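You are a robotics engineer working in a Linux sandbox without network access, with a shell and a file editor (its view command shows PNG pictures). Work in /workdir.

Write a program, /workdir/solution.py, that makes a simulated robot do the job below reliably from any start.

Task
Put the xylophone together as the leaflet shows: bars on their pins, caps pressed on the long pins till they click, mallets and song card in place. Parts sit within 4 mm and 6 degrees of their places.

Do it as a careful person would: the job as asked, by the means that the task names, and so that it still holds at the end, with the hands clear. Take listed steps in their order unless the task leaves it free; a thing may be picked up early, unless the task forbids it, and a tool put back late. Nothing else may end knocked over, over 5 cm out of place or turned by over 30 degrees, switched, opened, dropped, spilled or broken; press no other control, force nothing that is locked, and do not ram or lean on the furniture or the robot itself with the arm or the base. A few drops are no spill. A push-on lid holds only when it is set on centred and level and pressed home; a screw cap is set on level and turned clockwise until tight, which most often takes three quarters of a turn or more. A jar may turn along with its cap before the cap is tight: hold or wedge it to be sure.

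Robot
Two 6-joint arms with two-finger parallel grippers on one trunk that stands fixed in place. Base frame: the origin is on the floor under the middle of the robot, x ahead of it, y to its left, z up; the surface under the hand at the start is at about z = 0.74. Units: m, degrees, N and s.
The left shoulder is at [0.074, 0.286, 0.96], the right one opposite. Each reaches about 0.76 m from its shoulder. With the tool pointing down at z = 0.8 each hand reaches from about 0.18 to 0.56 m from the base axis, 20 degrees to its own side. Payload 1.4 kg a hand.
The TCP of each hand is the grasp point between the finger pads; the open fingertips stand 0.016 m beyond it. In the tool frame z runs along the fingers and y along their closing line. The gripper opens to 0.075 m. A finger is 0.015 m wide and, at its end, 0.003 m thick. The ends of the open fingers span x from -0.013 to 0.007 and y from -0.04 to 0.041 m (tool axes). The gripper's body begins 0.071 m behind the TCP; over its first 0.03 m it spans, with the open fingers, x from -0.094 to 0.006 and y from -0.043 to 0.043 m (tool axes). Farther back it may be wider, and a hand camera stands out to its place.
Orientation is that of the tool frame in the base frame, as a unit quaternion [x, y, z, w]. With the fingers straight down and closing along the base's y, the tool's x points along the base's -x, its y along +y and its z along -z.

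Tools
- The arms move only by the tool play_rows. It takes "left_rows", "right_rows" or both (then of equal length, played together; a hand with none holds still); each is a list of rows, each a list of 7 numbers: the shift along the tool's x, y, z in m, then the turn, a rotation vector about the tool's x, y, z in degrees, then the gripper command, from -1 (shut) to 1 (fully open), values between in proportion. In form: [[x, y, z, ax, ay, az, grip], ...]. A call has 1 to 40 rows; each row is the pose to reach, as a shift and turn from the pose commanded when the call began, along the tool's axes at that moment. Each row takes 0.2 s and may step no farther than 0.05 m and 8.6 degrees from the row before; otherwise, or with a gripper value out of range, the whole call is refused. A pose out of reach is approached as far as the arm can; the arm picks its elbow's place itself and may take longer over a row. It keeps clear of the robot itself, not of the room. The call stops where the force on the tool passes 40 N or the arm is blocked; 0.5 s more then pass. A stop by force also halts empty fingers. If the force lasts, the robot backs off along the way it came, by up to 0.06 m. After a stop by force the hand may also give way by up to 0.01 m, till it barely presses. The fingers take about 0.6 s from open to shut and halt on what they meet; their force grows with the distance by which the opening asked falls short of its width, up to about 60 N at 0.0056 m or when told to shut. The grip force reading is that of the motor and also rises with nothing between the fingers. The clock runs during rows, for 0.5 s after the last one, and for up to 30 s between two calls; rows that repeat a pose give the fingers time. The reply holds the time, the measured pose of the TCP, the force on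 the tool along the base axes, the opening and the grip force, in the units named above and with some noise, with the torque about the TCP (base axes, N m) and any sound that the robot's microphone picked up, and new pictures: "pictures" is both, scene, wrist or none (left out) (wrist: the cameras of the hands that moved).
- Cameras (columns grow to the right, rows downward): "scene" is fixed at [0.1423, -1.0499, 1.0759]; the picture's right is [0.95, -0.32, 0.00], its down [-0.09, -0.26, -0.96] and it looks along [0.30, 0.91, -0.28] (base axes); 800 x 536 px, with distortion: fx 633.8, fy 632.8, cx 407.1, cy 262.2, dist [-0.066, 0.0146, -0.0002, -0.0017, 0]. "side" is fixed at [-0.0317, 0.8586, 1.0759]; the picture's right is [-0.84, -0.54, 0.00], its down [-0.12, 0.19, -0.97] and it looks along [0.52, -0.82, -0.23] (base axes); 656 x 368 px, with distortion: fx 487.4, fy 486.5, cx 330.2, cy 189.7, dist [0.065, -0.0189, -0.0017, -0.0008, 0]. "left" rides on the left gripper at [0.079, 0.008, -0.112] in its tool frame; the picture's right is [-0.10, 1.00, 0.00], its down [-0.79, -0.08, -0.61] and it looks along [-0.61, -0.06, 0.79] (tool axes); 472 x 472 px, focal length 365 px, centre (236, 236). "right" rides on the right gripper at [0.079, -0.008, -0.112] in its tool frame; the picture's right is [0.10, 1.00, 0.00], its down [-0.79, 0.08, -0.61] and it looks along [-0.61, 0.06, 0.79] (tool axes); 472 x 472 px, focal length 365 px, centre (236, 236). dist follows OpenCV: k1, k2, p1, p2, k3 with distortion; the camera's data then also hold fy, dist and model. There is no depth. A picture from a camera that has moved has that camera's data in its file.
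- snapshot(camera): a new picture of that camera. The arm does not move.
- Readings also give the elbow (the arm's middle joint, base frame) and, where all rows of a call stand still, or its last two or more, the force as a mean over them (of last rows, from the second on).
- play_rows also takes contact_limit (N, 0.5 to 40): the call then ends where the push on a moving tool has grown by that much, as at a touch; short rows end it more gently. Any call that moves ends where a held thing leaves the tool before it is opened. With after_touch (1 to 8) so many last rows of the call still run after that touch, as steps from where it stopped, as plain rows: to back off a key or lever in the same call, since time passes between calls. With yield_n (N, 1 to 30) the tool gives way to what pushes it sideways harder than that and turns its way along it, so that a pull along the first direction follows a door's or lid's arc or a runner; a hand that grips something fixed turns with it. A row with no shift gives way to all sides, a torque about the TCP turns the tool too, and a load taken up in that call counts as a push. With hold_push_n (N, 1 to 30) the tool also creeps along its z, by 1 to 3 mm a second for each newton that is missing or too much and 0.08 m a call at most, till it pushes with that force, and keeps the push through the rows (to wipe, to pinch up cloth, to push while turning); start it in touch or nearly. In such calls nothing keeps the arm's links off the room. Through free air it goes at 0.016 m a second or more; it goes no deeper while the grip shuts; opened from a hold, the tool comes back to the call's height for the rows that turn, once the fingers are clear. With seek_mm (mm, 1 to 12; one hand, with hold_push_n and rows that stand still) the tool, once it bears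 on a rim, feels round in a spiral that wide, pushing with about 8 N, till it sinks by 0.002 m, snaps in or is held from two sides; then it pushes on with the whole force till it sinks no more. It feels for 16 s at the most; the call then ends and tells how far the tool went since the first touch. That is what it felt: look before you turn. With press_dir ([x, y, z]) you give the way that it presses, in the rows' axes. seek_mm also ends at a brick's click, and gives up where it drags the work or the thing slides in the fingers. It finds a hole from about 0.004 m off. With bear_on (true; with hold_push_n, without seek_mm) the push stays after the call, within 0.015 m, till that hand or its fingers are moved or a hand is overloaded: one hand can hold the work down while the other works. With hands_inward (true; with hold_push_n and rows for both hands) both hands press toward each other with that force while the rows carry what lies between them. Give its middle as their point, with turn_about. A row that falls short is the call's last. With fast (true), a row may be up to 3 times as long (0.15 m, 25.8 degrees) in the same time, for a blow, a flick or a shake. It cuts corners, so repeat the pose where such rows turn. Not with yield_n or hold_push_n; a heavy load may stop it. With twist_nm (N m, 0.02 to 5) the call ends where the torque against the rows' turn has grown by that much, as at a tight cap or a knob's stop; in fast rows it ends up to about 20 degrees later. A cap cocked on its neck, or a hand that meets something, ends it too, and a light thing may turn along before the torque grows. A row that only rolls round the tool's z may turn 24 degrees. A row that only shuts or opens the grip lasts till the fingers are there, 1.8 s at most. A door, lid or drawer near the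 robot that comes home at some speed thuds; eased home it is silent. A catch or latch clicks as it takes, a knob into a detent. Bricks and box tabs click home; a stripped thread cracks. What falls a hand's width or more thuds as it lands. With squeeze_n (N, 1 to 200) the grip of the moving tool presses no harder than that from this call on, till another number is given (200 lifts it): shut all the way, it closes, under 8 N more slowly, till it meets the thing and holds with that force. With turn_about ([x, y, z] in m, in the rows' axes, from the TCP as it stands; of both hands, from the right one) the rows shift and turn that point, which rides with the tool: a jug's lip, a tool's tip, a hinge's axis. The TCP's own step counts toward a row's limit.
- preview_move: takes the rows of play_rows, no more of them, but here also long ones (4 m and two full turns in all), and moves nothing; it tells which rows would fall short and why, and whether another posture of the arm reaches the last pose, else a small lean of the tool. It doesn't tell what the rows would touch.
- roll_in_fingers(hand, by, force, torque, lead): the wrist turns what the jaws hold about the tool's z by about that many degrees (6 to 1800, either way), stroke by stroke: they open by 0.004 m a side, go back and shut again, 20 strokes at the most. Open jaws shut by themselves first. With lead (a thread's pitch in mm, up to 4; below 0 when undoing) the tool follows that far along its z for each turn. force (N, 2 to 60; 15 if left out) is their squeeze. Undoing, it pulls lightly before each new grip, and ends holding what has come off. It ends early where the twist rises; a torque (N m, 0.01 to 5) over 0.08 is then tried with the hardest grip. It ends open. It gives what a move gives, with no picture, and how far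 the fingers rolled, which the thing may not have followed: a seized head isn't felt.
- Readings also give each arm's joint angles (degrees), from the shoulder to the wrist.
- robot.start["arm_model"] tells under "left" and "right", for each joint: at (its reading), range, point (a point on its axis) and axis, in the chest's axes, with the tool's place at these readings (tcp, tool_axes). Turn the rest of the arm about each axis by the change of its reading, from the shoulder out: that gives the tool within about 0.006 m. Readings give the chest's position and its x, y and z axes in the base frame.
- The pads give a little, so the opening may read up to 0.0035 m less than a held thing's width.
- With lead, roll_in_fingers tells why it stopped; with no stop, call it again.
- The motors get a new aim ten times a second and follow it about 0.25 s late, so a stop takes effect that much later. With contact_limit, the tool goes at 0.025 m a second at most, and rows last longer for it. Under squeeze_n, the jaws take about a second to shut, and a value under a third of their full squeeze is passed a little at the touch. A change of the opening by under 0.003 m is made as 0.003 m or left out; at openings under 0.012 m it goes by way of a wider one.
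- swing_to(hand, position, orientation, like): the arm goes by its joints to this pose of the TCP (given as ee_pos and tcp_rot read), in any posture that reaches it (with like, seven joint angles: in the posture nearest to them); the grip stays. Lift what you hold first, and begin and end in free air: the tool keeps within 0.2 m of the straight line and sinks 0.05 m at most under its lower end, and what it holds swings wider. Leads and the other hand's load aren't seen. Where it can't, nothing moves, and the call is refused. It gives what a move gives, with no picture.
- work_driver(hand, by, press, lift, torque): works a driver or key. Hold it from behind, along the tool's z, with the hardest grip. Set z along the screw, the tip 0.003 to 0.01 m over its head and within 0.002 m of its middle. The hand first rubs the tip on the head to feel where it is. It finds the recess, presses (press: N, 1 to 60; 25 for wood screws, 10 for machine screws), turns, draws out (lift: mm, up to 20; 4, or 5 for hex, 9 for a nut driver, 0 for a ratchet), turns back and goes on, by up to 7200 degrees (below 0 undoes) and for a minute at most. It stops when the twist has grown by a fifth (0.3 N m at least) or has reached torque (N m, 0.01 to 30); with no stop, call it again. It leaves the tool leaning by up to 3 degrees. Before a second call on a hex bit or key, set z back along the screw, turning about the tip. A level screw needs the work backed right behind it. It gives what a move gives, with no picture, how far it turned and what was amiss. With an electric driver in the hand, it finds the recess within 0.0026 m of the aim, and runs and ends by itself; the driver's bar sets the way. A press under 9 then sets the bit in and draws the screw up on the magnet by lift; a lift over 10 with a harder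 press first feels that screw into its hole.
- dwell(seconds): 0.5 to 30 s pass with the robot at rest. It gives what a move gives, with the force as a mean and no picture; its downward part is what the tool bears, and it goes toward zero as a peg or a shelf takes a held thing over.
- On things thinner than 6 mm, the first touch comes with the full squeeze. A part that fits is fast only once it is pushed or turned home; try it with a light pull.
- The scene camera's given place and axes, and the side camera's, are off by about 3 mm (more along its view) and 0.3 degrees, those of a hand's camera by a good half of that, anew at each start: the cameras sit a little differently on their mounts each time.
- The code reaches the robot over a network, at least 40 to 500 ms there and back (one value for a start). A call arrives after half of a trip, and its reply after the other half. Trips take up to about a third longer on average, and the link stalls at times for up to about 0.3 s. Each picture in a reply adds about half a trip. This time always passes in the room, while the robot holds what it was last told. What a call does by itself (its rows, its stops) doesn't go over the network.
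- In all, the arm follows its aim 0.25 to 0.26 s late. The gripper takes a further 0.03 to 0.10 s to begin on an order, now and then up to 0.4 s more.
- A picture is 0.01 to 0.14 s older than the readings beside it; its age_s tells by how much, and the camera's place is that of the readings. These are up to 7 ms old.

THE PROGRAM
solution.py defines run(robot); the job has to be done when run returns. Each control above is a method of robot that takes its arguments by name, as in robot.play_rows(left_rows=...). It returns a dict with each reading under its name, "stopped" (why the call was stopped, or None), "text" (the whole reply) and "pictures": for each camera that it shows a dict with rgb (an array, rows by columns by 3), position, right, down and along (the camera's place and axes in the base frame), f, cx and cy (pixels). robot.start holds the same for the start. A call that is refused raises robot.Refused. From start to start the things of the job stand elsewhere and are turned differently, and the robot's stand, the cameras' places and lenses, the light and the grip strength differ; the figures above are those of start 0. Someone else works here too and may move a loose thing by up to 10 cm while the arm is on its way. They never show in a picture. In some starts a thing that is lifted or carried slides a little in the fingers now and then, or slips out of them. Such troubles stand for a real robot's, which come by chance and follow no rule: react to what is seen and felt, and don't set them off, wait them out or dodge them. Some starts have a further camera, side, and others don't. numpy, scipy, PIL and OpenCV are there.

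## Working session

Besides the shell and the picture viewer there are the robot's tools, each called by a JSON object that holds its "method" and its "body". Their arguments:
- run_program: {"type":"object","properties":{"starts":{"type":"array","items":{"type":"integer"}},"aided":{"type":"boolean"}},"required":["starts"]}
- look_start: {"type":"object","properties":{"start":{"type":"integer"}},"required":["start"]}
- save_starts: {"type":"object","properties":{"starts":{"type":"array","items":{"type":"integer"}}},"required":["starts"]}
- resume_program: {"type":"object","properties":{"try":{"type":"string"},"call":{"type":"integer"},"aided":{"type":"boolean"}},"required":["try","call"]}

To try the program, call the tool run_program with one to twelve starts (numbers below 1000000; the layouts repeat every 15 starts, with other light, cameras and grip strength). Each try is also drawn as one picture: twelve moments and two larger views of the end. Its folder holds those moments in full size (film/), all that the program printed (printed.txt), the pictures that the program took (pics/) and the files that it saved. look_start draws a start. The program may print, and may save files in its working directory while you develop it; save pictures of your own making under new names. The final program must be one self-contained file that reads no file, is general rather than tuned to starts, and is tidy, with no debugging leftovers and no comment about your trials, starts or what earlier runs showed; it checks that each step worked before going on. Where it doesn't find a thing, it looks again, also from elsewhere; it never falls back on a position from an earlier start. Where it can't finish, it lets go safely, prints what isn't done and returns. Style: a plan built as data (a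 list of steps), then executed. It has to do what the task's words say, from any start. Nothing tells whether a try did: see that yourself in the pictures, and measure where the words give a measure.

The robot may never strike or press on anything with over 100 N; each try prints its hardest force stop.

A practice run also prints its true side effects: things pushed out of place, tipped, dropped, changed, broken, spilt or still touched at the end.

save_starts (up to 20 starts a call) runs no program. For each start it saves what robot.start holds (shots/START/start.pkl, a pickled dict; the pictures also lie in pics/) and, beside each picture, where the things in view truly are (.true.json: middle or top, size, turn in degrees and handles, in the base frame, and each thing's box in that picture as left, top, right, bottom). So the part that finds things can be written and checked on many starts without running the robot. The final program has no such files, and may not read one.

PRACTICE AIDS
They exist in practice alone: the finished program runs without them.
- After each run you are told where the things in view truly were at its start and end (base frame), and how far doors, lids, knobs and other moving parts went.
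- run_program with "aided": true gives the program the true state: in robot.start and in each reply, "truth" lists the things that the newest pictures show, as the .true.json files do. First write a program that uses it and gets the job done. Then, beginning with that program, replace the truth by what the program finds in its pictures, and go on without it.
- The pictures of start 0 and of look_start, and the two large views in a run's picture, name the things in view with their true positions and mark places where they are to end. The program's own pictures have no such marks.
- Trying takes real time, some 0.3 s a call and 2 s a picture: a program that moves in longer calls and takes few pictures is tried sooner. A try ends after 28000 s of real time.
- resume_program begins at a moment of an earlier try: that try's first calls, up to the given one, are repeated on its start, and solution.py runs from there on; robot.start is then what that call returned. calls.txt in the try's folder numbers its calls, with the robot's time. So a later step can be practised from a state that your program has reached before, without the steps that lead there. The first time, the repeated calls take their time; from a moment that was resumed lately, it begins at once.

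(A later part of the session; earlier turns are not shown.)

```bash
cd /workdir; cat dev/a_base.py dev/b_things.py
```

```text
"""Puts the toy xylophone together: bars, caps, mallets and song card, in the leaflet's order."""
import re
from contextlib import suppress
from functools import lru_cache

import cv2
import numpy as np
from scipy.spatial.transform import Rotation as Rot

# ----------------------------------------------------------------------------- geometry

UP = np.array([0.0, 0.0, 1.0])
TABLE = 0.74


def rx(deg):
    c, s = np.cos(np.radians(deg)), np.sin(np.radians(deg))
    return np.array([[1, 0, 0], [0, c, -s], [0, s, c]])


def ry(deg):
    c, s = np.cos(np.radians(deg)), np.sin(np.radians(deg))
    return np.array([[c, 0, s], [0, 1, 0], [-s, 0, c]])


def rz(deg):
    c, s = np.cos(np.radians(deg)), np.sin(np.radians(deg))
    return np.array([[c, -s, 0], [s, c, 0], [0, 0, 1]])


def pose(R=np.eye(3), p=(0, 0, 0)):
    T = np.eye(4)
    T[:3, :3], T[:3, 3] = R, p
    return T


def flat(x, y, yaw=0.0, z=TABLE):
    return pose(rz(yaw), (x, y, z))


def inv(T):
    return pose(T[:3, :3].T, -T[:3, :3].T @ T[:3, 3])


def apply(T, P):
    return np.asarray(P, float) @ T[:3, :3].T + T[:3, 3]


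def shifted(T, d):
    return pose(T[:3, :3], T[:3, 3] + d)


def step6(x):
    """The pose for a shift (m) and a rotation vector (rad)."""
    return pose(cv2.Rodrigues(np.array(x[3:], float))[0], x[:3])


def rotvec(R):
    return Rot.from_matrix(R).as_rotvec()


def vector6(T):
    return np.r_[T[:3, 3], rotvec(T[:3, :3])]


def skew(v):
    return np.array([[0, -v[2], v[1]], [v[2], 0, -v[0]], [-v[1], v[0], 0]])


def adjoint(T):
    A = np.zeros((6, 6))
    A[:3, :3] = A[3:, 3:] = T[:3, :3]
    A[:3, 3:] = skew(T[:3, 3]) @ T[:3, :3]
    return A


def yaw_of(T):
    return np.degrees(np.arctan2(T[1, 0], T[0, 0]))


def levelled(T):
    return flat(*T[:2, 3], yaw_of(T))


def wrap(deg, period=360.0):
    return (deg + period / 2) % period - period / 2


def norm(v):
    return np.linalg.norm(v, axis=-1)


def unit(v):
    return v / (np.linalg.norm(v, axis=-1, keepdims=True) + 1e-12)


def tool_rot(heading, tilt, lean=0.0):
    """Fingers down, the camera behind them; tilt leans the fingers toward the heading."""
    return rz(heading) @ ry(-tilt) @ rx(lean) @ np.diag([-1.0, 1.0, -1.0])


# ----------------------------------------------------------------------------- the arms' kinematics

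SIDE = {"left": 1.0, "right": -1.0}
PAN_AXIS = {hand: np.array([0.06, 0.3 * s, 0.96]) for hand, s in SIDE.items()}
L_SHOULDER, L_UPPER, L_FORE, L_RISE, L_WRIST, L_HAND, L_OFF = 0.02, 0.264, 0.245, 0.06, 0.074, 0.1664, 0.044
LIMITS = np.array([[-148, 173], [-88, 118], [2, 175], [-88, 88], [2, 178], [-118, 118]], float)
STIFFNESS = np.array([80.0, 80.0, 80.0, 10.0, 10.0, 10.0])
TOOL_AXES = np.array([[0, 0, 1.0], [0, 1, 0], [-1, 0, 0]])
MOUNT = {"left": pose(Rot.from_quat([-0.2173, -0.2395, 0.701, 0.6357]).as_matrix(), (0.079, 0.0076, -0.1124)),
         "right": pose(Rot.from_quat([-0.2395, -0.2173, 0.6357, 0.701]).as_matrix(), (0.079, -0.0076, -0.1124))}


def chain(hand, q):
    """The tool's pose, and a point on each joint's axis with that axis."""
    s, p = SIDE[hand], PAN_AXIS[hand]
    R = rz(-s * q[0])
    points, axes = [p], [-s * UP]
    for link, angle in (((L_SHOULDER, 0, 0), q[1]), ((0, 0, L_UPPER), q[2] - 90), ((L_FORE, 0, L_RISE), q[3])):
        p = p + R @ link
        points.append(p)
        axes.append(R[:, 1])
        R = R @ ry(angle)
    p = p + L_WRIST * R[:, 0]
    axes.append(s * R[:, 2])
    R = R @ rz(s * (q[4] - 90))
    axes.append(-s * R[:, 0])
    R = R @ rx(-s * q[5])
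    return pose(R @ TOOL_AXES, p + R @ (L_HAND, 0, -L_OFF)), np.array(points + [p, p]), np.array(axes)


def forward(hand, q):
    return chain(hand, q)[0]


def inverse(hand, T):
    """Joint angles for a tool pose or a stack of them; NaN where it is out of reach."""
    s, R = SIDE[hand], T[..., :3, :3]
    w = T[..., :3, 3] - L_OFF * R[..., 0] - L_HAND * R[..., 2] - PAN_AXIS[hand]
    pan = np.arctan2(w[..., 1], w[..., 0])
    out = np.cos(pan)[..., None] * R[..., 0, :] + np.sin(pan)[..., None] * R[..., 1, :]
    across = np.cos(pan)[..., None] * R[..., 1, :] - np.sin(pan)[..., None] * R[..., 0, :]
    pitch = np.arctan2(-R[..., 2, 2], out[..., 2])
    yaw = np.arcsin(np.clip(across[..., 2], -1, 1))
    normal = np.sin(pitch)[..., None] * out + np.cos(pitch)[..., None] * R[..., 2, :]
    roll = np.arctan2(normal[..., 1], -normal[..., 0])
    r = np.hypot(w[..., 0], w[..., 1]) - L_SHOULDER - L_WRIST * np.cos(pitch)
    h = w[..., 2] + L_WRIST * np.sin(pitch)
    fore = np.hypot(L_FORE, L_RISE)
    c = (r * r + h * h - L_UPPER ** 2 - fore ** 2) / (2 * L_UPPER * fore)
    bend = np.arccos(np.where(np.abs(c) <= 1, c, np.nan))
    shoulder = np.arctan2(r, h) - np.arctan2(fore * np.sin(bend), L_UPPER + fore * np.cos(bend))
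    elbow = bend + np.arctan2(L_RISE, L_FORE)
    return np.degrees(np.stack([-s * pan, shoulder, elbow, pitch - shoulder - elbow + np.pi / 2,
                                s * yaw + np.pi / 2, -s * roll], -1))


def margin(q):
    """Degrees to the nearest joint limit."""
    return np.nan_to_num(np.minimum(q - LIMITS[:, 0], LIMITS[:, 1] - q).min(-1), nan=-999.0)


def jacobian(hand, q):
    T, points, axes = chain(hand, q)
    return np.r_[np.cross(axes, T[:3, 3] - points).T, axes.T]


def gravity_torque(hand, q):
    T, p, axes = chain(hand, q)
    masses = np.array([0, 1.5, 1.0, 0.45, 0.4, 0.7])
    centres = np.array([p[0], (p[1] + p[2]) / 2, (p[2] + p[3]) / 2, (p[3] + p[4]) / 2, p[4],
                        apply(T, (-0.035, 0, -0.1))])
    moments = np.cumsum((masses[:, None] * centres)[::-1], 0)[::-1] - np.cumsum(masses[::-1])[::-1, None] * p
    return -9.81 * (moments[:, 1] * axes[:, 0] - moments[:, 0] * axes[:, 1])


# ----------------------------------------------------------------------------- the things and their shapes

COLOURS = ["red", "orange", "yellow", "green", "teal", "blue", "purple", "pink"]
BAR_WIDTH, BAR_HEIGHT, HOLE_RADIUS = 0.024, 0.011, 0.0034
CAP_RADIUS, CAP_CROWN, CAP_SHOULDER, CAP_HEIGHT = 0.0075, 0.0052, 0.0108, 0.014
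BALL_RADIUS, HANDLE_RADIUS, HANDLE_END, MALLET_BALANCE = 0.0105, 0.0055, -0.1435, -0.055
CARD_HALF = np.array([0.05, 0.002, 0.035])
BOARD_TOP, FELT_TOP, SHORT_PIN_TOP, LONG_PIN_TOP, CAP_SEAT = 0.0138, 0.0357, 0.049, 0.058, 0.049
BARS_V, CRADLES_U, CRADLES_V, CRADLE_FLOOR = 0.015, (-0.126, -0.03, 0.03, 0.126), -0.0937, 0.0243
SLOT, BALL_U = np.array([0.0805, 0.1053, BOARD_TOP]), 0.1525


def bar_length(i):
    return 0.150 - 0.007 * i


def pin_place(i, long):
    """Where pin i stands on the frame. The frame's x runs from the red bar to the pink one."""
    return np.array([-0.14 + 0.04 * i, BARS_V + (0.28 if long else -0.28) * bar_length(i),
                     LONG_PIN_TOP if long else SHORT_PIN_TOP])


class Box:
    def __init__(self, centre, half, yaw=0.0):
        self.T, self.half = pose(rz(yaw), centre), np.array(half, float)
        self.corners = apply(self.T, self.half * [(x, y, z) for x in (-1, 1) for y in (-1, 1) for z in (-1, 1)])

    def distance(self, points):
        """Signed distance of points, which are given in the axes of the box's thing."""
        d = np.abs((points - self.T[:3, 3]) @ self.T[:3, :3]) - self.half
        return norm(np.maximum(d, 0)) + np.minimum(d.max(-1), 0)


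def box_edges(box, spacing=0.003):
    """Points on a box's edges, each with the edge's run and the normals of the two faces that meet there."""
    rows, R = [], box.T[:3, :3].T
    for a in range(3):
        n = int(2 * box.half[a] / spacing + 0.5)
        for t in (np.arange(n) * 2 + 1) / max(n, 1) - 1:
            rows += [(box.T[:3, 3] + t * box.half[a] * R[a] + b * box.half[a - 1] + c * box.half[a - 2], R[a], b, c)
                     for b in (-R[a - 1], R[a - 1]) for c in (-R[a - 2], R[a - 2])]
    return rows


def round_edges(profile, centre=(0, 0, 0), count=24, sides=()):
    """The same for an upright turned shape. The profile runs over its faces, as radius and height.

    sides are further points of the profile, on upright faces, that show where these turn away from the eye.
    """
    profile, rows = np.array([(r, 0, z) for r, z in profile]), []
    normals = np.cross((0, 1, 0), unit(np.diff(profile, axis=0)))
    for angle in np.arange(count) * 360 / count:
        R, before, after = rz(angle), rz(angle - 180 / count), rz(angle + 180 / count)
        rows += [(centre + R @ p, R[:, 1], R @ b, R @ c) for p, b, c in zip(profile[1:], normals, normals[1:])]
        rows += [(centre + R @ (r, 0, z), UP, before[:, 0], after[:, 0]) for r, z in sides]
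    return rows


class Outline:
    """Called with an eye, it gives the points that show as edges, their run and their outward way.

    With creases these include the edges between two faces that the eye sees.
    """

    def __init__(self, material, rows, creases=False):
        self.material, self.rows, self.creases = material, np.array(rows).transpose(1, 0, 2), creases

    def __call__(self, eye):
        point, run, b, c = self.rows
        low, high = np.sort([(unit(eye - point) * normal).sum(1) for normal in (b, c)], 0)
        on = (low < 0) & (high > 0) | self.creases & (low > 0.12)
        return point[on], run[on], (b + c)[on]


class BallOutline:
    def __init__(self, material, radius):
        self.material, self.radius = material, radius

    def __call__(self, eye):
        a = unit(np.cross(eye, (0.6, 0.8, 0.01)))
        b = np.cross(unit(eye), a)
        turn = np.linspace(0, 2 * np.pi, 24, endpoint=False)[:, None]
        out = np.cos(turn) * a + np.sin(turn) * b
        return self.radius * out, np.cross(unit(eye), out), out


class RodOutline:
    """Both sides and the far end of a rod along x."""

    def __init__(self, material, radius, start, end):
        self.material, self.radius, self.end = material, radius, end
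        self.axis = np.outer(np.linspace(start, end + 0.004, 28), (1, 0, 0))

    def __call__(self, eye):
        x = np.array([1.0, 0, 0])
        side = unit(np.cross(eye, x))
        rim = np.cross(x, side) * np.sign(eye[0] - self.end) * self.radius + self.end * x
        n = len(self.axis)
        return (np.r_[self.axis + self.radius * side, self.axis - self.radius * side,
                      rim + np.outer((-0.001, 0, 0.001), side)],
                np.array([x] * 2 * n + [side] * 3), np.array([side] * n + [-side] * n + [-x] * 3))


def ring(radius, z, n=24):
    turn = np.linspace(0, 2 * np.pi, n, endpoint=False)
    return np.c_[radius * np.cos(turn), radius * np.sin(turn), np.full(n, z)]


class Thing:
    """Something on the table, at the pose T, which boxes bound. seat is its pose on the frame once it is there.

    A camera finds it by its outlines, which go by colour, and from near by its details, which go by contrast.
    Where colour fails, its edges go by contrast alone. While it is lost, T is where it last was.
    """

    def __init__(self, name, kind, boxes, outlines=(), details=(), edges=(), index=0):
        self.name, self.kind, self.index, self.boxes = name, kind, index, boxes
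        self.outlines, self.details, self.edges = list(outlines), list(details), list(edges)
        self.T, self.seat, self.lost = None, None, True

    @property
    def loose(self):
        return self.kind in ("bar", "cap", "mallet") and self.seat is None

    def lose(self):
        self.lost, self.seat = True, None


def make_bar(i):
    box = Box((0, 0, BAR_HEIGHT / 2), (bar_length(i) / 2, BAR_WIDTH / 2, BAR_HEIGHT / 2))
    holes = [row for x in (-0.28, 0.28) for row in round_edges(
        [(0.01, BAR_HEIGHT), (HOLE_RADIUS, BAR_HEIGHT), (HOLE_RADIUS, 0)], (x * bar_length(i), 0, 0), 20)]
    return Thing(COLOURS[i] + " bar", "bar", [box], [Outline(COLOURS[i], box_edges(box))],
                 [Outline(None, holes, True)], [Outline(None, box_edges(box))], i)


def make_cap(i):
    box = Box((0, 0, CAP_HEIGHT / 2), (CAP_RADIUS, CAP_RADIUS, CAP_HEIGHT / 2))
    profile = [(0, 0), (CAP_RADIUS, 0), (CAP_RADIUS, CAP_SHOULDER), (CAP_CROWN, CAP_HEIGHT), (0, CAP_HEIGHT)]
    sides = [(CAP_RADIUS, z) for z in np.linspace(0.002, CAP_SHOULDER - 0.001, 4)]
    bright = round_edges([(0, CAP_SHOULDER - 0.001), (CAP_RADIUS, CAP_SHOULDER), (0, CAP_SHOULDER + 0.001)])
    return Thing(f"cap {i + 1}", "cap", [box], [Outline("white", bright)], (),
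                 [Outline(None, round_edges(profile, count=36, sides=sides)), Outline(None, round_edges(profile[1:], count=24), True)], i)


def make_mallet(i):
    boxes = [Box((0, 0, 0), [BALL_RADIUS] * 3),
             Box((HANDLE_END / 2, 0, 0), (-HANDLE_END / 2, HANDLE_RADIUS, HANDLE_RADIUS))]
    outlines, edges = ([BallOutline(ball, BALL_RADIUS), RodOutline(handle, HANDLE_RADIUS, -0.022, HANDLE_END)]
                       for ball, handle in (("red", "wood"), (None, None)))
    return Thing(f"mallet {i + 1}", "mallet", boxes, outlines, (), edges, i)


def make_card():
    box = Box((0, 0, CARD_HALF[2]), CARD_HALF)
    ends = [row for row in box_edges(box, 0.0008) if abs(row[1][1]) > 0.5]
    return Thing("song card", "card", [box], [Outline("white", box_edges(box))], [Outline(None, ends, True)],
                 [Outline(None, box_edges(box))])


def slot_boxes(x, y, z):
    return [Box((x, y + s * 0.0057, z + 0.0068), (0.035, 0.0032, 0.0068)) for s in (-1, 1)] + \
           [Box((x + s * 0.0554, y, z + 0.0046), (0.0028, 0.0087, 0.0046)) for s in (-1, 1)]


def make_frame():
    board = Box((0, 0, 0.0082), (0.175, 0.12, 0.0056))
    rails = [Box((0, BARS_V + s * 0.0353, 0.0247), (0.165, 0.007, 0.011), -s * 2.81) for s in (-1, 1)]
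    felts = [Box(rail.T[:3, 3] + 0.0103 * UP, (0.165, 0.007, 0.0007), yaw_of(rail.T)) for rail in rails]
    blocks = slot_boxes(*SLOT) + [Box((u, CRADLES_V + s * 0.0105, 0.0234), (0.005, 0.0035, 0.0096))
                                  for u in CRADLES_U for s in (-1, 1)]
    floors = [Box((u, CRADLES_V, 0.0185), (0.005, 0.007, 0.0048)) for u in CRADLES_U]
    tips = [pin_place(i, long) for i in range(8) for long in (False, True)]
    pins = [Box(tip * (1, 1, 0.5), (0.002, 0.002, tip[2] / 2)) for tip in tips]
    pin_edges = [row for tip in tips for row in round_edges([(0.0024, -0.0024), (0.0012, 0), (0, 0)], tip, 12,
                                                            [(0.0024, z) for z in np.linspace(-0.0025, -0.01, 6)])]
    outlines = [Outline("warm", box_edges(board, 0.006)), Outline("felt", [r for f in felts for r in box_edges(f, 0.004)])]
    details = [Outline(None, pin_edges), Outline(None, [row for box in blocks for row in box_edges(box, 0.004)], True)]
    return Thing("frame", "frame", [board, *rails, *blocks, *floors, *pins], outlines, details)


def make_stand():
    base = Box((0, 0, 0.003), (0.0675, 0.025, 0.003))
    return Thing("card stand", "fixture", [base] + slot_boxes(0, 0, 0.006), [Outline("warm", box_edges(base))])


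def make_rack():
    base = Box((0, 0, 0.003), (0.0575, 0.0425, 0.003))
    posts = [Box((x, 0, 0.013), (0.01, 0.04, 0.013)) for x in (-0.046, 0.046)]
    return Thing("mallet rack", "fixture", [base] + posts, [Outline("warm", box_edges(base))])


def make_leaflet():
    """It leans back from its foot, along its x."""
    return Thing("leaflet", "fixture", [Box((0.09 + 0.025 * k, 0, 0.045 * k + 0.0225), (0.1, 0.23, 0.0225)) for k in range(6)])


def seat_of(thing, place=None):
    """Where a thing belongs, in the frame's axes. place is the number of a cap's pin or a mallet's cradles."""
    place = thing.index if place is None else place
    if thing.kind == "bar":
        return flat(pin_place(place, True)[0], BARS_V, 90, FELT_TOP)
    if thing.kind == "cap":
        return flat(*pin_place(place, True)[:2], 0, CAP_SEAT)
    if thing.kind == "mallet":
        return flat(0, CRADLES_V, 180 * place, CRADLE_FLOOR + HANDLE_RADIUS) @ pose(p=(BALL_U, 0, 0))
    return pose(p=SLOT)
```

```bash
cd /workdir; cat dev/c_vision.py
```

```text
# ----------------------------------------------------------------------------- pictures

# Material: lowest and highest hue in degrees, and least saturation, with the table balanced to grey.
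MATERIALS = {"red": (-8, 9, 0.42), "orange": (15, 30, 0.67), "yellow": (41, 63, 0.53), "green": (86, 120, 0.28),
             "teal": (163, 187, 0.27), "blue": (202, 229, 0.3), "purple": (252, 294, 0.22), "pink": (-42, -8, 0.19),
             "felt": (-12, 12, 0.3), "wood": (28, 62, 0.2), "warm": (14, 64, 0.24)}
IN_GLARE = {"red": (-7, 7, 0.24), "orange": (10, 21, 0.28), "green": (82, 115, 0.2), "teal": (145, 185, 0.17)}
SCATTER = np.random.default_rng(0).standard_normal((1500, 6)) * (np.arange(1500) > 0)[:, None]


def ramp(x, low, high):
    return np.clip((x - low) / (high - low), 0, 1)


def hue_and_saturation(rgb):
    hsv = cv2.cvtColor(rgb, cv2.COLOR_RGB2HSV)
    return (hsv[..., 0] + 50) % 360 - 50, hsv[..., 1] * hsv[..., 2] / (hsv[..., 2] + 3)


def likeness(hue, saturation, material):
    return np.max([ramp(np.minimum(hue - low, high - hue), -2, 2) * ramp(saturation, least - 0.04, least + 0.04)
                   for low, high, least in (table[material] for table in (MATERIALS, IN_GLARE) if material in table)], 0)


def finger_hulls(opening):
    """Convex point sets, in the tool frame, that cover the fingers and the gripper's body."""
    hulls = []
    for s in (-1, 1):
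        tip, middle, top = ([(x, s * (opening / 2 + y), z) for x in (back, 0.006) for y in (0, thick)]
                            for back, thick, z in ((-0.006, 0.003, 0.016), (-0.029, 0.008, -0.008), (-0.08, 0.029, -0.06)))
        hulls += [tip + middle, middle + top]
    return hulls + [[(x, y, z) for x in (-0.094, 0.007) for y in (-0.05, 0.05) for z in (-0.062, -0.11)]]


class Look:
    """One picture of a hand camera, with the joint angles that it was taken at."""

    def __init__(self, arm, picture, opening):
        self.arm, self.raw = arm, np.asarray(picture["rgb"])
        self.f, self.centre = picture["f"], np.array([picture["cx"], picture["cy"]]) - 0.3
        self.size = np.array(self.raw.shape[1::-1])
        axes = Rot.from_matrix(np.array([picture[k] for k in ("right", "down", "along")]).T).as_matrix()
        self.q = inverse(arm.hand, pose(axes, picture["position"]) @ inv(MOUNT[arm.hand]))
        self.slack = arm.slack
        self.gripper = np.zeros(self.raw.shape[:2], np.uint8)
        for hull in finger_hulls(opening):
            self.paint(self.gripper, apply(inv(MOUNT[arm.hand]), hull))
        self.gripper[int(self.centre[1] + 0.42 * self.f):] = 1
        self.gripper = cv2.dilate(self.gripper, np.ones((13, 13), np.uint8))
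        self.camera = arm.camera(self.q, self.slack)

    @property
    def rgb(self):
        return self.raw * self.arm.balance

    def pixels(self, X):
        return X[..., :2] / np.maximum(X[..., 2:], 0.01) * self.f + self.centre

    def project(self, points):
        return self.pixels(apply(inv(self.camera), points))

    def on_plane(self, uv, z):
        rays = np.c_[(np.asarray(uv, float) - self.centre) / self.f, np.ones(len(uv))] @ self.camera[:3, :3].T
        return self.camera[:3, 3] + rays * (z - self.camera[2, 3]) / np.minimum(rays[:, 2:], -0.02)

    def paint(self, mask, X):
        if X[:, 2].max() > 0.02:
            cv2.fillConvexPoly(mask, cv2.convexHull(np.round(self.pixels(X)).astype(np.int32)), 1)

    def covered(self, things):
        """The pixels that the gripper or these things hide."""
        if not things:
            return self.gripper
        mask = np.zeros_like(self.gripper)
        for thing in things:
            for box in thing.boxes:
                self.paint(mask, apply(inv(self.camera) @ thing.T, box.corners))
        return cv2.dilate(mask, np.ones((7, 7), np.uint8)) | self.gripper

    def clear(self, uv, mask, border=4):
        ok = (uv.min(-1) > border) & ((self.size - uv).min(-1) > border + 1)
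        ok[ok] = mask[np.round(uv[ok][:, 1]).astype(int), np.round(uv[ok][:, 0]).astype(int)] == 0
        return ok

    def table_pixels(self):
        uv = np.stack(np.meshgrid(*[np.arange(8, n - 8, 8) for n in self.size]), -1).reshape(-1, 2)
        where, rgb = self.on_plane(uv, TABLE), self.raw[uv[:, 1], uv[:, 0]] + 1.0
        return rgb[self.clear(uv, self.gripper) & (np.abs(where[:, :2] - (0.44, 0.1)) < (0.24, 0.55)).all(1)
                   & (np.ptp(rgb, axis=1) < 0.25 * rgb.max(1))]

    def table_level(self):
        rgb = self.table_pixels()
        return np.median(rgb) if len(rgb) > 20 else 140.0

    def sample(self, uv):
        uv = uv.astype(np.float32)
        return cv2.remap(self.raw, uv[..., 0], uv[..., 1], cv2.INTER_LINEAR,
                         borderMode=cv2.BORDER_REPLICATE) * self.arm.balance


def find_edges(look, uv, normal, reach, material, mask):
    """How far along each normal the material ends, in pixels; NaN where it shows no clean edge."""
    steps = np.arange(-reach - 3, reach + 4)
    line = uv[:, None] + steps[:, None] * normal[:, None]
    along = normal[:, None, ::-1] * (1, -1)
    colour = (look.sample(line) + look.sample(line + along) + look.sample(line - along)) / 3
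    hue, saturation = hue_and_saturation(colour)
    if material == "white":
        level = np.log(colour.min(-1) + 10)
        score = np.minimum(4 * (level[:, 1:-5] - level[:, 5:-1]), 1) * (saturation[:, 1:-5] < 0.22)
        score += 0.5 * (level[:, 2:-4] - level[:, 4:-2]) * (score > 0)
    else:
        like = likeness(hue, saturation, material)
        score = (like[:, :-6] + like[:, 1:-5] + like[:, 2:-4] - like[:, 4:-2] - like[:, 5:-1] - like[:, 6:]) / 3
    free = look.clear(line, mask, 1)
    score = score * (free[:, :-6] & free[:, 6:])
    best = np.argmax(score - 0.25 * np.abs(steps[3:-3]) / reach, 1)
    rows = np.arange(len(uv))
    window = colour[rows[:, None], best[:, None] + np.arange(7)]
    inside, outside = window[:, :2].mean(1), window[:, -2:].mean(1)
    if material == "white":
        slope = np.maximum(-np.diff(window.min(-1), axis=1), 0) ** 2
        offset = slope @ np.arange(-2.5, 3) / (slope.sum(1) + 1e-6)
    else:
        apart = inside - unit(outside) * (inside * unit(outside)).sum(1, keepdims=True)
        share = (window * apart[:, None]).sum(-1) / ((apart * apart).sum(1)[:, None] + 1e-6)
        offset = np.clip(share[:, 1:-1], 0, 1).sum(1) - 2.5
    return np.where(score[rows, best] > 0.55, steps[3:-3][best] + offset, np.nan)


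def contrast(look, uv, normal):
    """How much the colour changes across these pixels."""
    a, b = (np.log(look.sample(uv + side * normal) + 15) for side in (-0.75, 0.75))
    return norm(a - b)


def find_contrast(look, uv, normal, reach):
    """How far along each normal the nearest strong edge of any kind lies; NaN where there is none."""
    steps = np.arange(-reach - 0.5, reach + 1, 0.5)
    strength = contrast(look, uv[:, None] + steps[:, None] * normal[:, None], normal[:, None])
    best = 1 + np.argmax((strength * (1 - 0.5 * (steps / reach) ** 2))[:, 1:-1], 1)
    before, peak, after = (strength[np.arange(len(uv)), best + k] for k in (-1, 0, 1))
    offset = steps[best] + 0.25 * (before - after) / (before - 2 * peak + after - 1e-9)
    return np.where((peak > 0.1) & (peak >= np.maximum(before, after)), offset, np.nan)


def hidden(points, eye, boxes):
    """Which points lie behind one of the boxes, given as pose and half size, as seen from the eye."""
    T, half = np.array([inv(T) for T, _ in boxes]), np.array([half for _, half in boxes])[:, None]
    start = np.einsum("bij,nj->bni", T[:, :3, :3], points) + T[:, None, :3, 3]
    way = (T[:, :3, :3] @ eye + T[:, :3, 3])[:, None] - start + 1e-12
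    first, last = np.sort([(-half - start) / way, (half - start) / way], 0)
    return (np.maximum(first.max(-1), 0) < np.minimum(last.min(-1), 1)).any(0)


class Fit:
    """A thing as one picture shows it: its pose in the camera, how sure that is, and how much of it was seen."""

    def __init__(self, look, thing, in_camera, information, seen, expected):
        self.look, self.thing, self.in_camera, self.information = look, thing, in_camera, information
        self.seen, self.share = seen, seen / max(expected, 1)
        self.T = look.camera @ in_camera


def project_outline(look, outline, Z):
    """The points of an outline that lie before the camera, their pixels and their outward normals there."""
    points, run, out = outline(inv(Z)[:3, 3])
    uv = look.pixels(apply(Z, points))
    normal = unit(look.pixels(apply(Z, points + 1e-4 * run)) - uv)[:, ::-1] * (1, -1)
    normal *= np.where(((look.pixels(apply(Z, points + 1e-4 * out)) - uv) * normal).sum(1, keepdims=True) < 0, -1, 1)
    depth = apply(Z, points)[:, 2]
    ok = (depth > 0.04) & (depth < (1.0 if outline.material else 0.26))
    return points[ok], uv[ok], normal[ok]


def visible(look, thing, outline, Z, others, mask):
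    """The same, without the points that are hidden."""
    points, uv, normal = project_outline(look, outline, Z)
    ok = look.clear(uv + 3 * normal, mask) & look.clear(uv - 3 * normal, mask)
    if outline.material is None:
        ok = look.clear(uv, look.gripper * (thing.kind != "cap"))
        boxes = [(box.T, box.half - 0.0006) for box in thing.boxes if thing.kind == "frame"]
        boxes += [(inv(look.camera @ Z) @ other.T @ box.T, box.half + 0.001) for other in others for box in other.boxes]
        if boxes and ok.any():
            ok[ok] = ~hidden(points[ok], inv(Z)[:3, 3], boxes)
    return points[ok], uv[ok], normal[ok]


def match_outline(look, thing, outline, Z, reach, others, mask):
    """Rows of a model point, the pixel where it is found or NaN, the normal, and whether that went by colour."""
    points, uv, normal = visible(look, thing, outline, Z, others, mask)
    if not len(points):
        return np.zeros((0, 8))
    offset = (find_edges(look, uv, normal, reach, outline.material, mask) if outline.material
              else find_contrast(look, uv, normal, reach))
    return np.c_[points, uv + offset[:, None] * normal, normal, np.full(len(uv), outline.material is not None)]


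def best_pose(look, points, normal, Z, covariance):
    """The pose, near Z as the covariance has it, at which these points meet most edges."""
    best = np.zeros(6)
    for scale in (1.3, 0.3) if len(points) else ():
        tried = best + scale * SCATTER
        moves = tried @ np.linalg.cholesky(covariance).T
        uv = look.pixels(apply(Z, points + moves[:, None, :3] + np.cross(moves[:, None, 3:], points)))
        k = np.argmax(5 * np.minimum(contrast(look, uv, normal[None]), 0.2).sum(1) - 0.5 * (tried ** 2).sum(1))
        best = tried[k]
    return Z @ step6(np.linalg.cholesky(covariance) @ best)


def fit_thing(look, thing, T, spread, reaches=(10, 5, 3), others=(), by_colour=True):
    """Moves the pose T until the thing's edges lie on the picture's. The others may hide parts of it.

    spread is the covariance of T, or its six standard deviations, in the thing's own axes.
    """
    prior = np.linalg.inv(spread if np.ndim(spread) == 2 else np.diag(np.square(spread)))
    mask = look.covered(others)
    Z = start = inv(look.camera) @ T
    swell, information, searched = 0.0, np.zeros((6, 6)), False
    fine = thing.details + thing.edges * (not by_colour)
    for reach in reaches:
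        if reach <= 4 and fine and not searched:
            points, _, normal = map(np.concatenate, zip(*[visible(look, thing, o, Z, others, mask) for o in fine]))
            Z, searched = best_pose(look, points, normal, Z, np.linalg.inv(prior + 0.1 * information)), True
        outlines = thing.outlines * by_colour + fine * (reach <= 4)
        expected = np.concatenate([match_outline(look, thing, o, Z, reach, others, mask) for o in outlines])
        matches = expected[np.isfinite(expected[:, 3])]
        if len(matches) < 8:
            return None
        points, target, normal, coloured = matches[:, :3], matches[:, 3:5], matches[:, 5:7], matches[:, 7]
        for scale in np.geomspace(max(reach / 2, 1.0), max(reach / 8, 0.7), 5):
            X = apply(Z, points)
            miss = ((look.pixels(X) - target) * normal).sum(1) + swell * coloured
            slope = np.c_[normal, -(normal * X[:, :2]).sum(1) / X[:, 2]] * look.f / X[:, 2:] @ Z[:3, :3]
            J = np.c_[slope, np.cross(points, slope), coloured]
            weight = 1 / (1 + (miss / scale) ** 2) ** 2
            H = J.T @ (J * weight[:, None]) + np.diag([0] * 6 + [8.0])
            gradient = J.T @ (weight * miss) + np.r_[prior @ vector6(inv(start) @ Z), 8.0 * swell]
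            move = -np.linalg.solve(H + np.pad(prior, (0, 1)), gradient)
            Z, swell = Z @ step6(move[:6]), swell + move[6]
        information = H[:6, :6] - np.outer(H[:6, 6], H[6, :6]) / H[6, 6]
    fit = Fit(look, thing, Z, information, int((np.abs(miss[coloured == by_colour]) < 1.3).sum()),
              (expected[:, 7] == by_colour).sum())
    fit.debug = (points, target, normal, coloured, miss, swell)  # dev
    fit.by_colour, fit.fine = by_colour, (int((np.abs(miss[coloured == 0]) < 1.3).sum()), int((expected[:, 7] == 0).sum()))  # dev
    return fit


def recognise(look, thing, T, spread, others=()):
    """The fit of a thing close to the camera, by colour or, where that is spoilt, by contrast; None if it isn't near T."""
    fits = [fit_thing(look, thing, T, spread, (14, 7, 4, 3), others)] if thing.kind != "cap" else []
    if not any(fit and fit.share > 0.75 for fit in fits):
        fits.append(fit_thing(look, thing, T, spread, (3, 2), others, False))
    return max((fit for fit in fits if fit and fit.share > 0.5), key=lambda fit: fit.share, default=None)


# ----------------------------------------------------------------------------- the table from above

CELL, GRID_ORIGIN, GRID_SHAPE = 0.003, np.array([0.15, -0.75]), (550, 250)
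CELLS = GRID_ORIGIN + CELL * np.stack(np.meshgrid(np.arange(GRID_SHAPE[1]), np.arange(GRID_SHAPE[0])), -1)


def from_above(look, height):
    """A picture laid onto a level plane: the cells that it covers, their colours, and how well it sees each."""
    first = np.maximum(((look.camera[1::-1, 3] - GRID_ORIGIN[::-1] - 0.6) / CELL).astype(int), 0)
    region = np.s_[first[0]:first[0] + int(1.2 / CELL), first[1]:]
    C = inv(look.camera)
    X = CELLS[region].astype(np.float32) @ C[:3, :2].T.astype(np.float32) + np.float32(apply(C, UP * (TABLE + height)))
    uv, distance = look.pixels(X), norm(X)
    seen = look.clear(uv, look.gripper, 2) & (X[..., 2] > 0.03) & (distance < 0.65)
    return region, look.sample(uv), seen * (look.camera[2, 3] - TABLE - height) / distance ** 4


class TopView:
    """What several pictures show on a level plane."""

    def __init__(self, looks, height):
        rows, numbers = [], np.arange(np.prod(GRID_SHAPE)).reshape(GRID_SHAPE)
        for look in looks:
            region, rgb, weight = from_above(look, height)
            seen = weight > 0
            rows.append([numbers[region][seen], weight[seen], rgb.min(-1)[seen] / look.table_level()]
                        + [part[seen] for part in hue_and_saturation(rgb)])
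        self.cells, self.weight, self.white, self.hue, self.saturation = map(np.concatenate, zip(*rows))

    def average(self, like):
        """From -1 for no to 1 for yes, for each cell; 0 where no picture saw it."""
        total, weight = (np.bincount(self.cells, w, np.prod(GRID_SHAPE)) for w in (self.weight * (2 * like - 1), self.weight))
        return np.float32(total / (weight + 0.2)).reshape(GRID_SHAPE)

    def of(self, *materials):
        return self.average(np.max([ramp(self.white, 1.2, 1.4) if m == "white" else likeness(self.hue, self.saturation, m)
                                    for m in materials], 0))


def footprint(thing, grow=0.0, T=None):
    """The cells under a thing."""
    mask = np.zeros(GRID_SHAPE, np.uint8)
    for box in thing.boxes:
        corners = apply(thing.T if T is None else T, Box(box.T[:3, 3], box.half + grow, yaw_of(box.T)).corners)
        cv2.fillConvexPoly(mask, cv2.convexHull(np.round((corners[:, :2] - GRID_ORIGIN) / CELL).astype(np.int32)), 1)
    return mask > 0


def search_shape(layers, angles, allowed=None, count=1):
    """Best level poses for a pattern. Each layer is an evidence map, a box in the pattern, a rim and a weight."""
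    radius = int(max(norm(box.corners[:, :2]).max() + rim for _, box, rim, _ in layers) / CELL) + 1
    grid = CELL * np.stack(np.meshgrid(np.arange(-radius, radius + 1), np.arange(-radius, radius + 1), [0]), -1)[:, :, 0]
    best, best_angle = np.full(GRID_SHAPE, -9.0), np.zeros(GRID_SHAPE)
    for angle in angles:
        score = 0
        for layer, box, rim, weight in layers:
            local = (grid @ rz(angle) - box.T[:3, 3]) @ box.T[:3, :3]
            outside = (np.abs(local[..., :2]) - box.half[:2]).max(-1)
            inner, band = ramp(outside, CELL / 2, -CELL / 2), 1.0 * ((outside > CELL / 2) & (outside < rim))
            kernel = inner / inner.sum() - band / max(band.sum(), 1)
            score = score + weight / 2 * cv2.filter2D(layer, -1, kernel, borderType=cv2.BORDER_CONSTANT)
        best_angle[score > best] = angle
        best = np.maximum(best, score)
    if allowed is not None:
        best[~allowed] = -9
    found = []
    for _ in range(count):
        cell = np.unravel_index(best.argmax(), GRID_SHAPE)
        found.append((best[cell], flat(*CELLS[cell], best_angle[cell])))
        best[norm(CELLS - CELLS[cell]) < 0.02] = -9
    return found


def cap_evidence(looks, height=0.012):
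    """For each cell, how much brighter a white disc there is than most of what lies around it."""
    total, weights = np.zeros(GRID_SHAPE), np.full(GRID_SHAPE, 0.2)
    around = np.round(ring(0.014, 0, 8)[:, :2] / CELL).astype(int)
    for look in looks:
        region, rgb, weight = from_above(look, height)
        rgb = cv2.blur(rgb, (3, 3))
        white = rgb.min(-1)
        rim = np.sort([np.roll(white, tuple(d), (0, 1)) for d in around], 0)[-3]
        weight = weight * cv2.erode((weight > 0).astype(np.uint8), np.ones((5, 5), np.uint8))
        brighter = white / np.maximum(rim, 0.8 * look.table_level()) - 1
        total[region] += weight * np.clip(brighter, 0, 0.4) * (hue_and_saturation(rgb)[1] < 0.15)
        weights[region] += weight
    return total / weights


# ----------------------------------------------------------------------------- calibration

# What an arm's readings leave out: joint offsets, its foot's pose, its camera's pose, sag per N m, and backlash.
ERROR_MEAN = np.r_[np.zeros(8), -0.003, np.radians([0, -0.85, 0]), np.zeros(6),
                   np.radians([0, 0.08, 0, 0.3, 0, 0]), np.radians([-0.09, -0.07, -0.02, -0.06, -0.19, -0.13])]
ERROR_SPREAD = np.r_[np.radians([0.5, 1, 1.5, 3, 2, 3]), 0.011, 0.004, 0.005, np.radians([0.3, 0.4, 0.1]),
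                     [0.002] * 3, np.radians([0.2] * 3), np.radians([0.01, 0.08, 0.2, 0.6, 0.6, 0.5]),
                     np.radians([0.05] * 6)]
VIEW_NOISE = np.diag(np.r_[[0.0004] * 3, np.radians([0.1] * 3)] ** 2)
LEVEL_MOVES = np.eye(6)[:, [0, 1, 5]]


class ArmModel:
    """Tells where an arm's tool and camera truly are for given readings. slack is each joint's last way, -1 to 1."""

    def __init__(self, hand):
        self.hand, self.errors = hand, ERROR_MEAN.copy()
        self.slack, self.balance = np.zeros(6), np.ones(3, np.float32)

    def foot(self):
        return pose(p=PAN_AXIS[self.hand]) @ step6(self.errors[6:12]) @ pose(p=-PAN_AXIS[self.hand])

    def bend(self, q, slack):
        e = self.errors
        return np.degrees(e[:6] + e[18:24] * gravity_torque(self.hand, q) + e[24:] * slack)

    def tool(self, q, slack=0.0):
        return self.foot() @ forward(self.hand, q + self.bend(q, slack))

    def camera(self, q, slack=0.0):
        return self.tool(q, slack) @ self.mount()

    def mount(self):
        return MOUNT[self.hand] @ step6(self.errors[12:18])

    def camera_slopes(self, q, slack):
        """How the camera moves with each of the errors, as twists in the base frame."""
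        _, points, axes = chain(self.hand, q + self.bend(q, slack))
        joints = adjoint(self.foot()) @ np.r_[np.cross(points, axes).T, axes.T]
        return np.c_[joints, adjoint(pose(p=PAN_AXIS[self.hand])), adjoint(self.camera(q, slack)),
                     joints * gravity_torque(self.hand, q), joints * slack]

    def angles(self, T, slack=0.0):
        """The readings at which the tool truly has the pose T."""
        bent = q = inverse(self.hand, inv(self.foot()) @ T)
        for _ in range(2):
            q = bent - self.bend(q, slack)
        return q


def fit_weight(fit):
    """A fit's information once the unsteadiness of the arm is allowed for."""
    A = adjoint(inv(fit.in_camera))
    return np.linalg.solve(np.eye(6) + fit.information @ A @ VIEW_NOISE @ A.T, fit.information)


def calibrate(arms, fits):
    """Adjusts the arms' errors, and the poses of the things lying flat on the table, to agree with all fits."""
    things = list({fit.thing.name: fit.thing for fit in fits}.values())
    n = len(ERROR_SPREAD)
    size = n * len(arms) + 3 * len(things)
    weights = [fit_weight(fit) for fit in fits]
    for scale in (3000.0, 1000.0, 300.0, 100.0, 30.0, 30.0):
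        prior = np.r_[np.tile(ERROR_SPREAD ** -2, len(arms)), np.ones(3 * len(things))]
        H = np.diag(prior)
        gradient = prior * np.r_[np.concatenate([a.errors - ERROR_MEAN for a in arms]), np.zeros(3 * len(things))]
        views = {v: (v.arm.camera(v.q, v.slack), v.arm.camera_slopes(v.q, v.slack)) for v in {f.look for f in fits}}
        for fit, weight in zip(fits, weights):
            camera, slopes = views[fit.look]
            miss = vector6(inv(camera @ fit.in_camera) @ fit.thing.T)
            J = np.zeros((6, size))
            J[:, n * arms.index(fit.look.arm):][:, :n] = -adjoint(inv(fit.thing.T)) @ slopes
            J[:, n * len(arms) + 3 * things.index(fit.thing):][:, :3] = LEVEL_MOVES
            fit.miss = miss @ weight @ miss
            weight = weight / (1 + fit.miss / scale)
            H += J.T @ weight @ J
            gradient += J.T @ weight @ miss
        move = -np.linalg.solve(H, gradient)
        for k, arm in enumerate(arms):
            arm.errors = arm.errors + move[n * k:][:n]
        for k, thing in enumerate(things):
            thing.T = thing.T @ step6(LEVEL_MOVES @ move[n * len(arms) + 3 * k:][:3])


def balance_colours(arm, looks):
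    """Finds the gains that make the table grey in this arm's camera."""
    rgb = np.concatenate([look.table_pixels() for look in looks if look.arm is arm])
    arm.balance = np.float32(1 / np.median(rgb / rgb.mean(1, keepdims=True), 0))


def first_bar_fits(look, bars):
    """Fits of the bars that lie wholly in a picture, needing only a rough idea of where the camera is."""
    hue, saturation = hue_and_saturation(cv2.GaussianBlur(look.rgb, (0, 0), 1.0))
    edge = cv2.dilate(np.pad(look.gripper[3:-3, 3:-3], 3, constant_values=1), np.ones((3, 3), np.uint8)) > 0
    fits = []
    for bar in bars:
        blobs = (likeness(hue, saturation, COLOURS[bar.index]) > 0.5).astype(np.uint8)
        count, labels, stats, _ = cv2.connectedComponentsWithStats(blobs)
        for k in range(1, count):
            if stats[k, cv2.CC_STAT_AREA] < 400 or edge[labels == k].any():
                continue
            points = look.on_plane(np.argwhere(labels == k)[:, ::-1], TABLE + BAR_HEIGHT / 2)
            (x, y), (a, b), angle = cv2.minAreaRect(points[:, :2].astype(np.float32))
            if 0.65 < max(a, b) / bar_length(bar.index) < 1.5 and min(a, b) < 0.06 and 0.1 < x < 0.95:
                T = flat(x, y, angle + 90 * (b > a))
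                fit = fit_thing(look, bar, T, [0.04] * 3 + [0.08] * 3, (20, 10, 5, 3))
                if fit and fit.share > 0.75 and abs(fit.T[2, 3] - TABLE) < 0.05:
                    fits.append(fit)
    return fits
```

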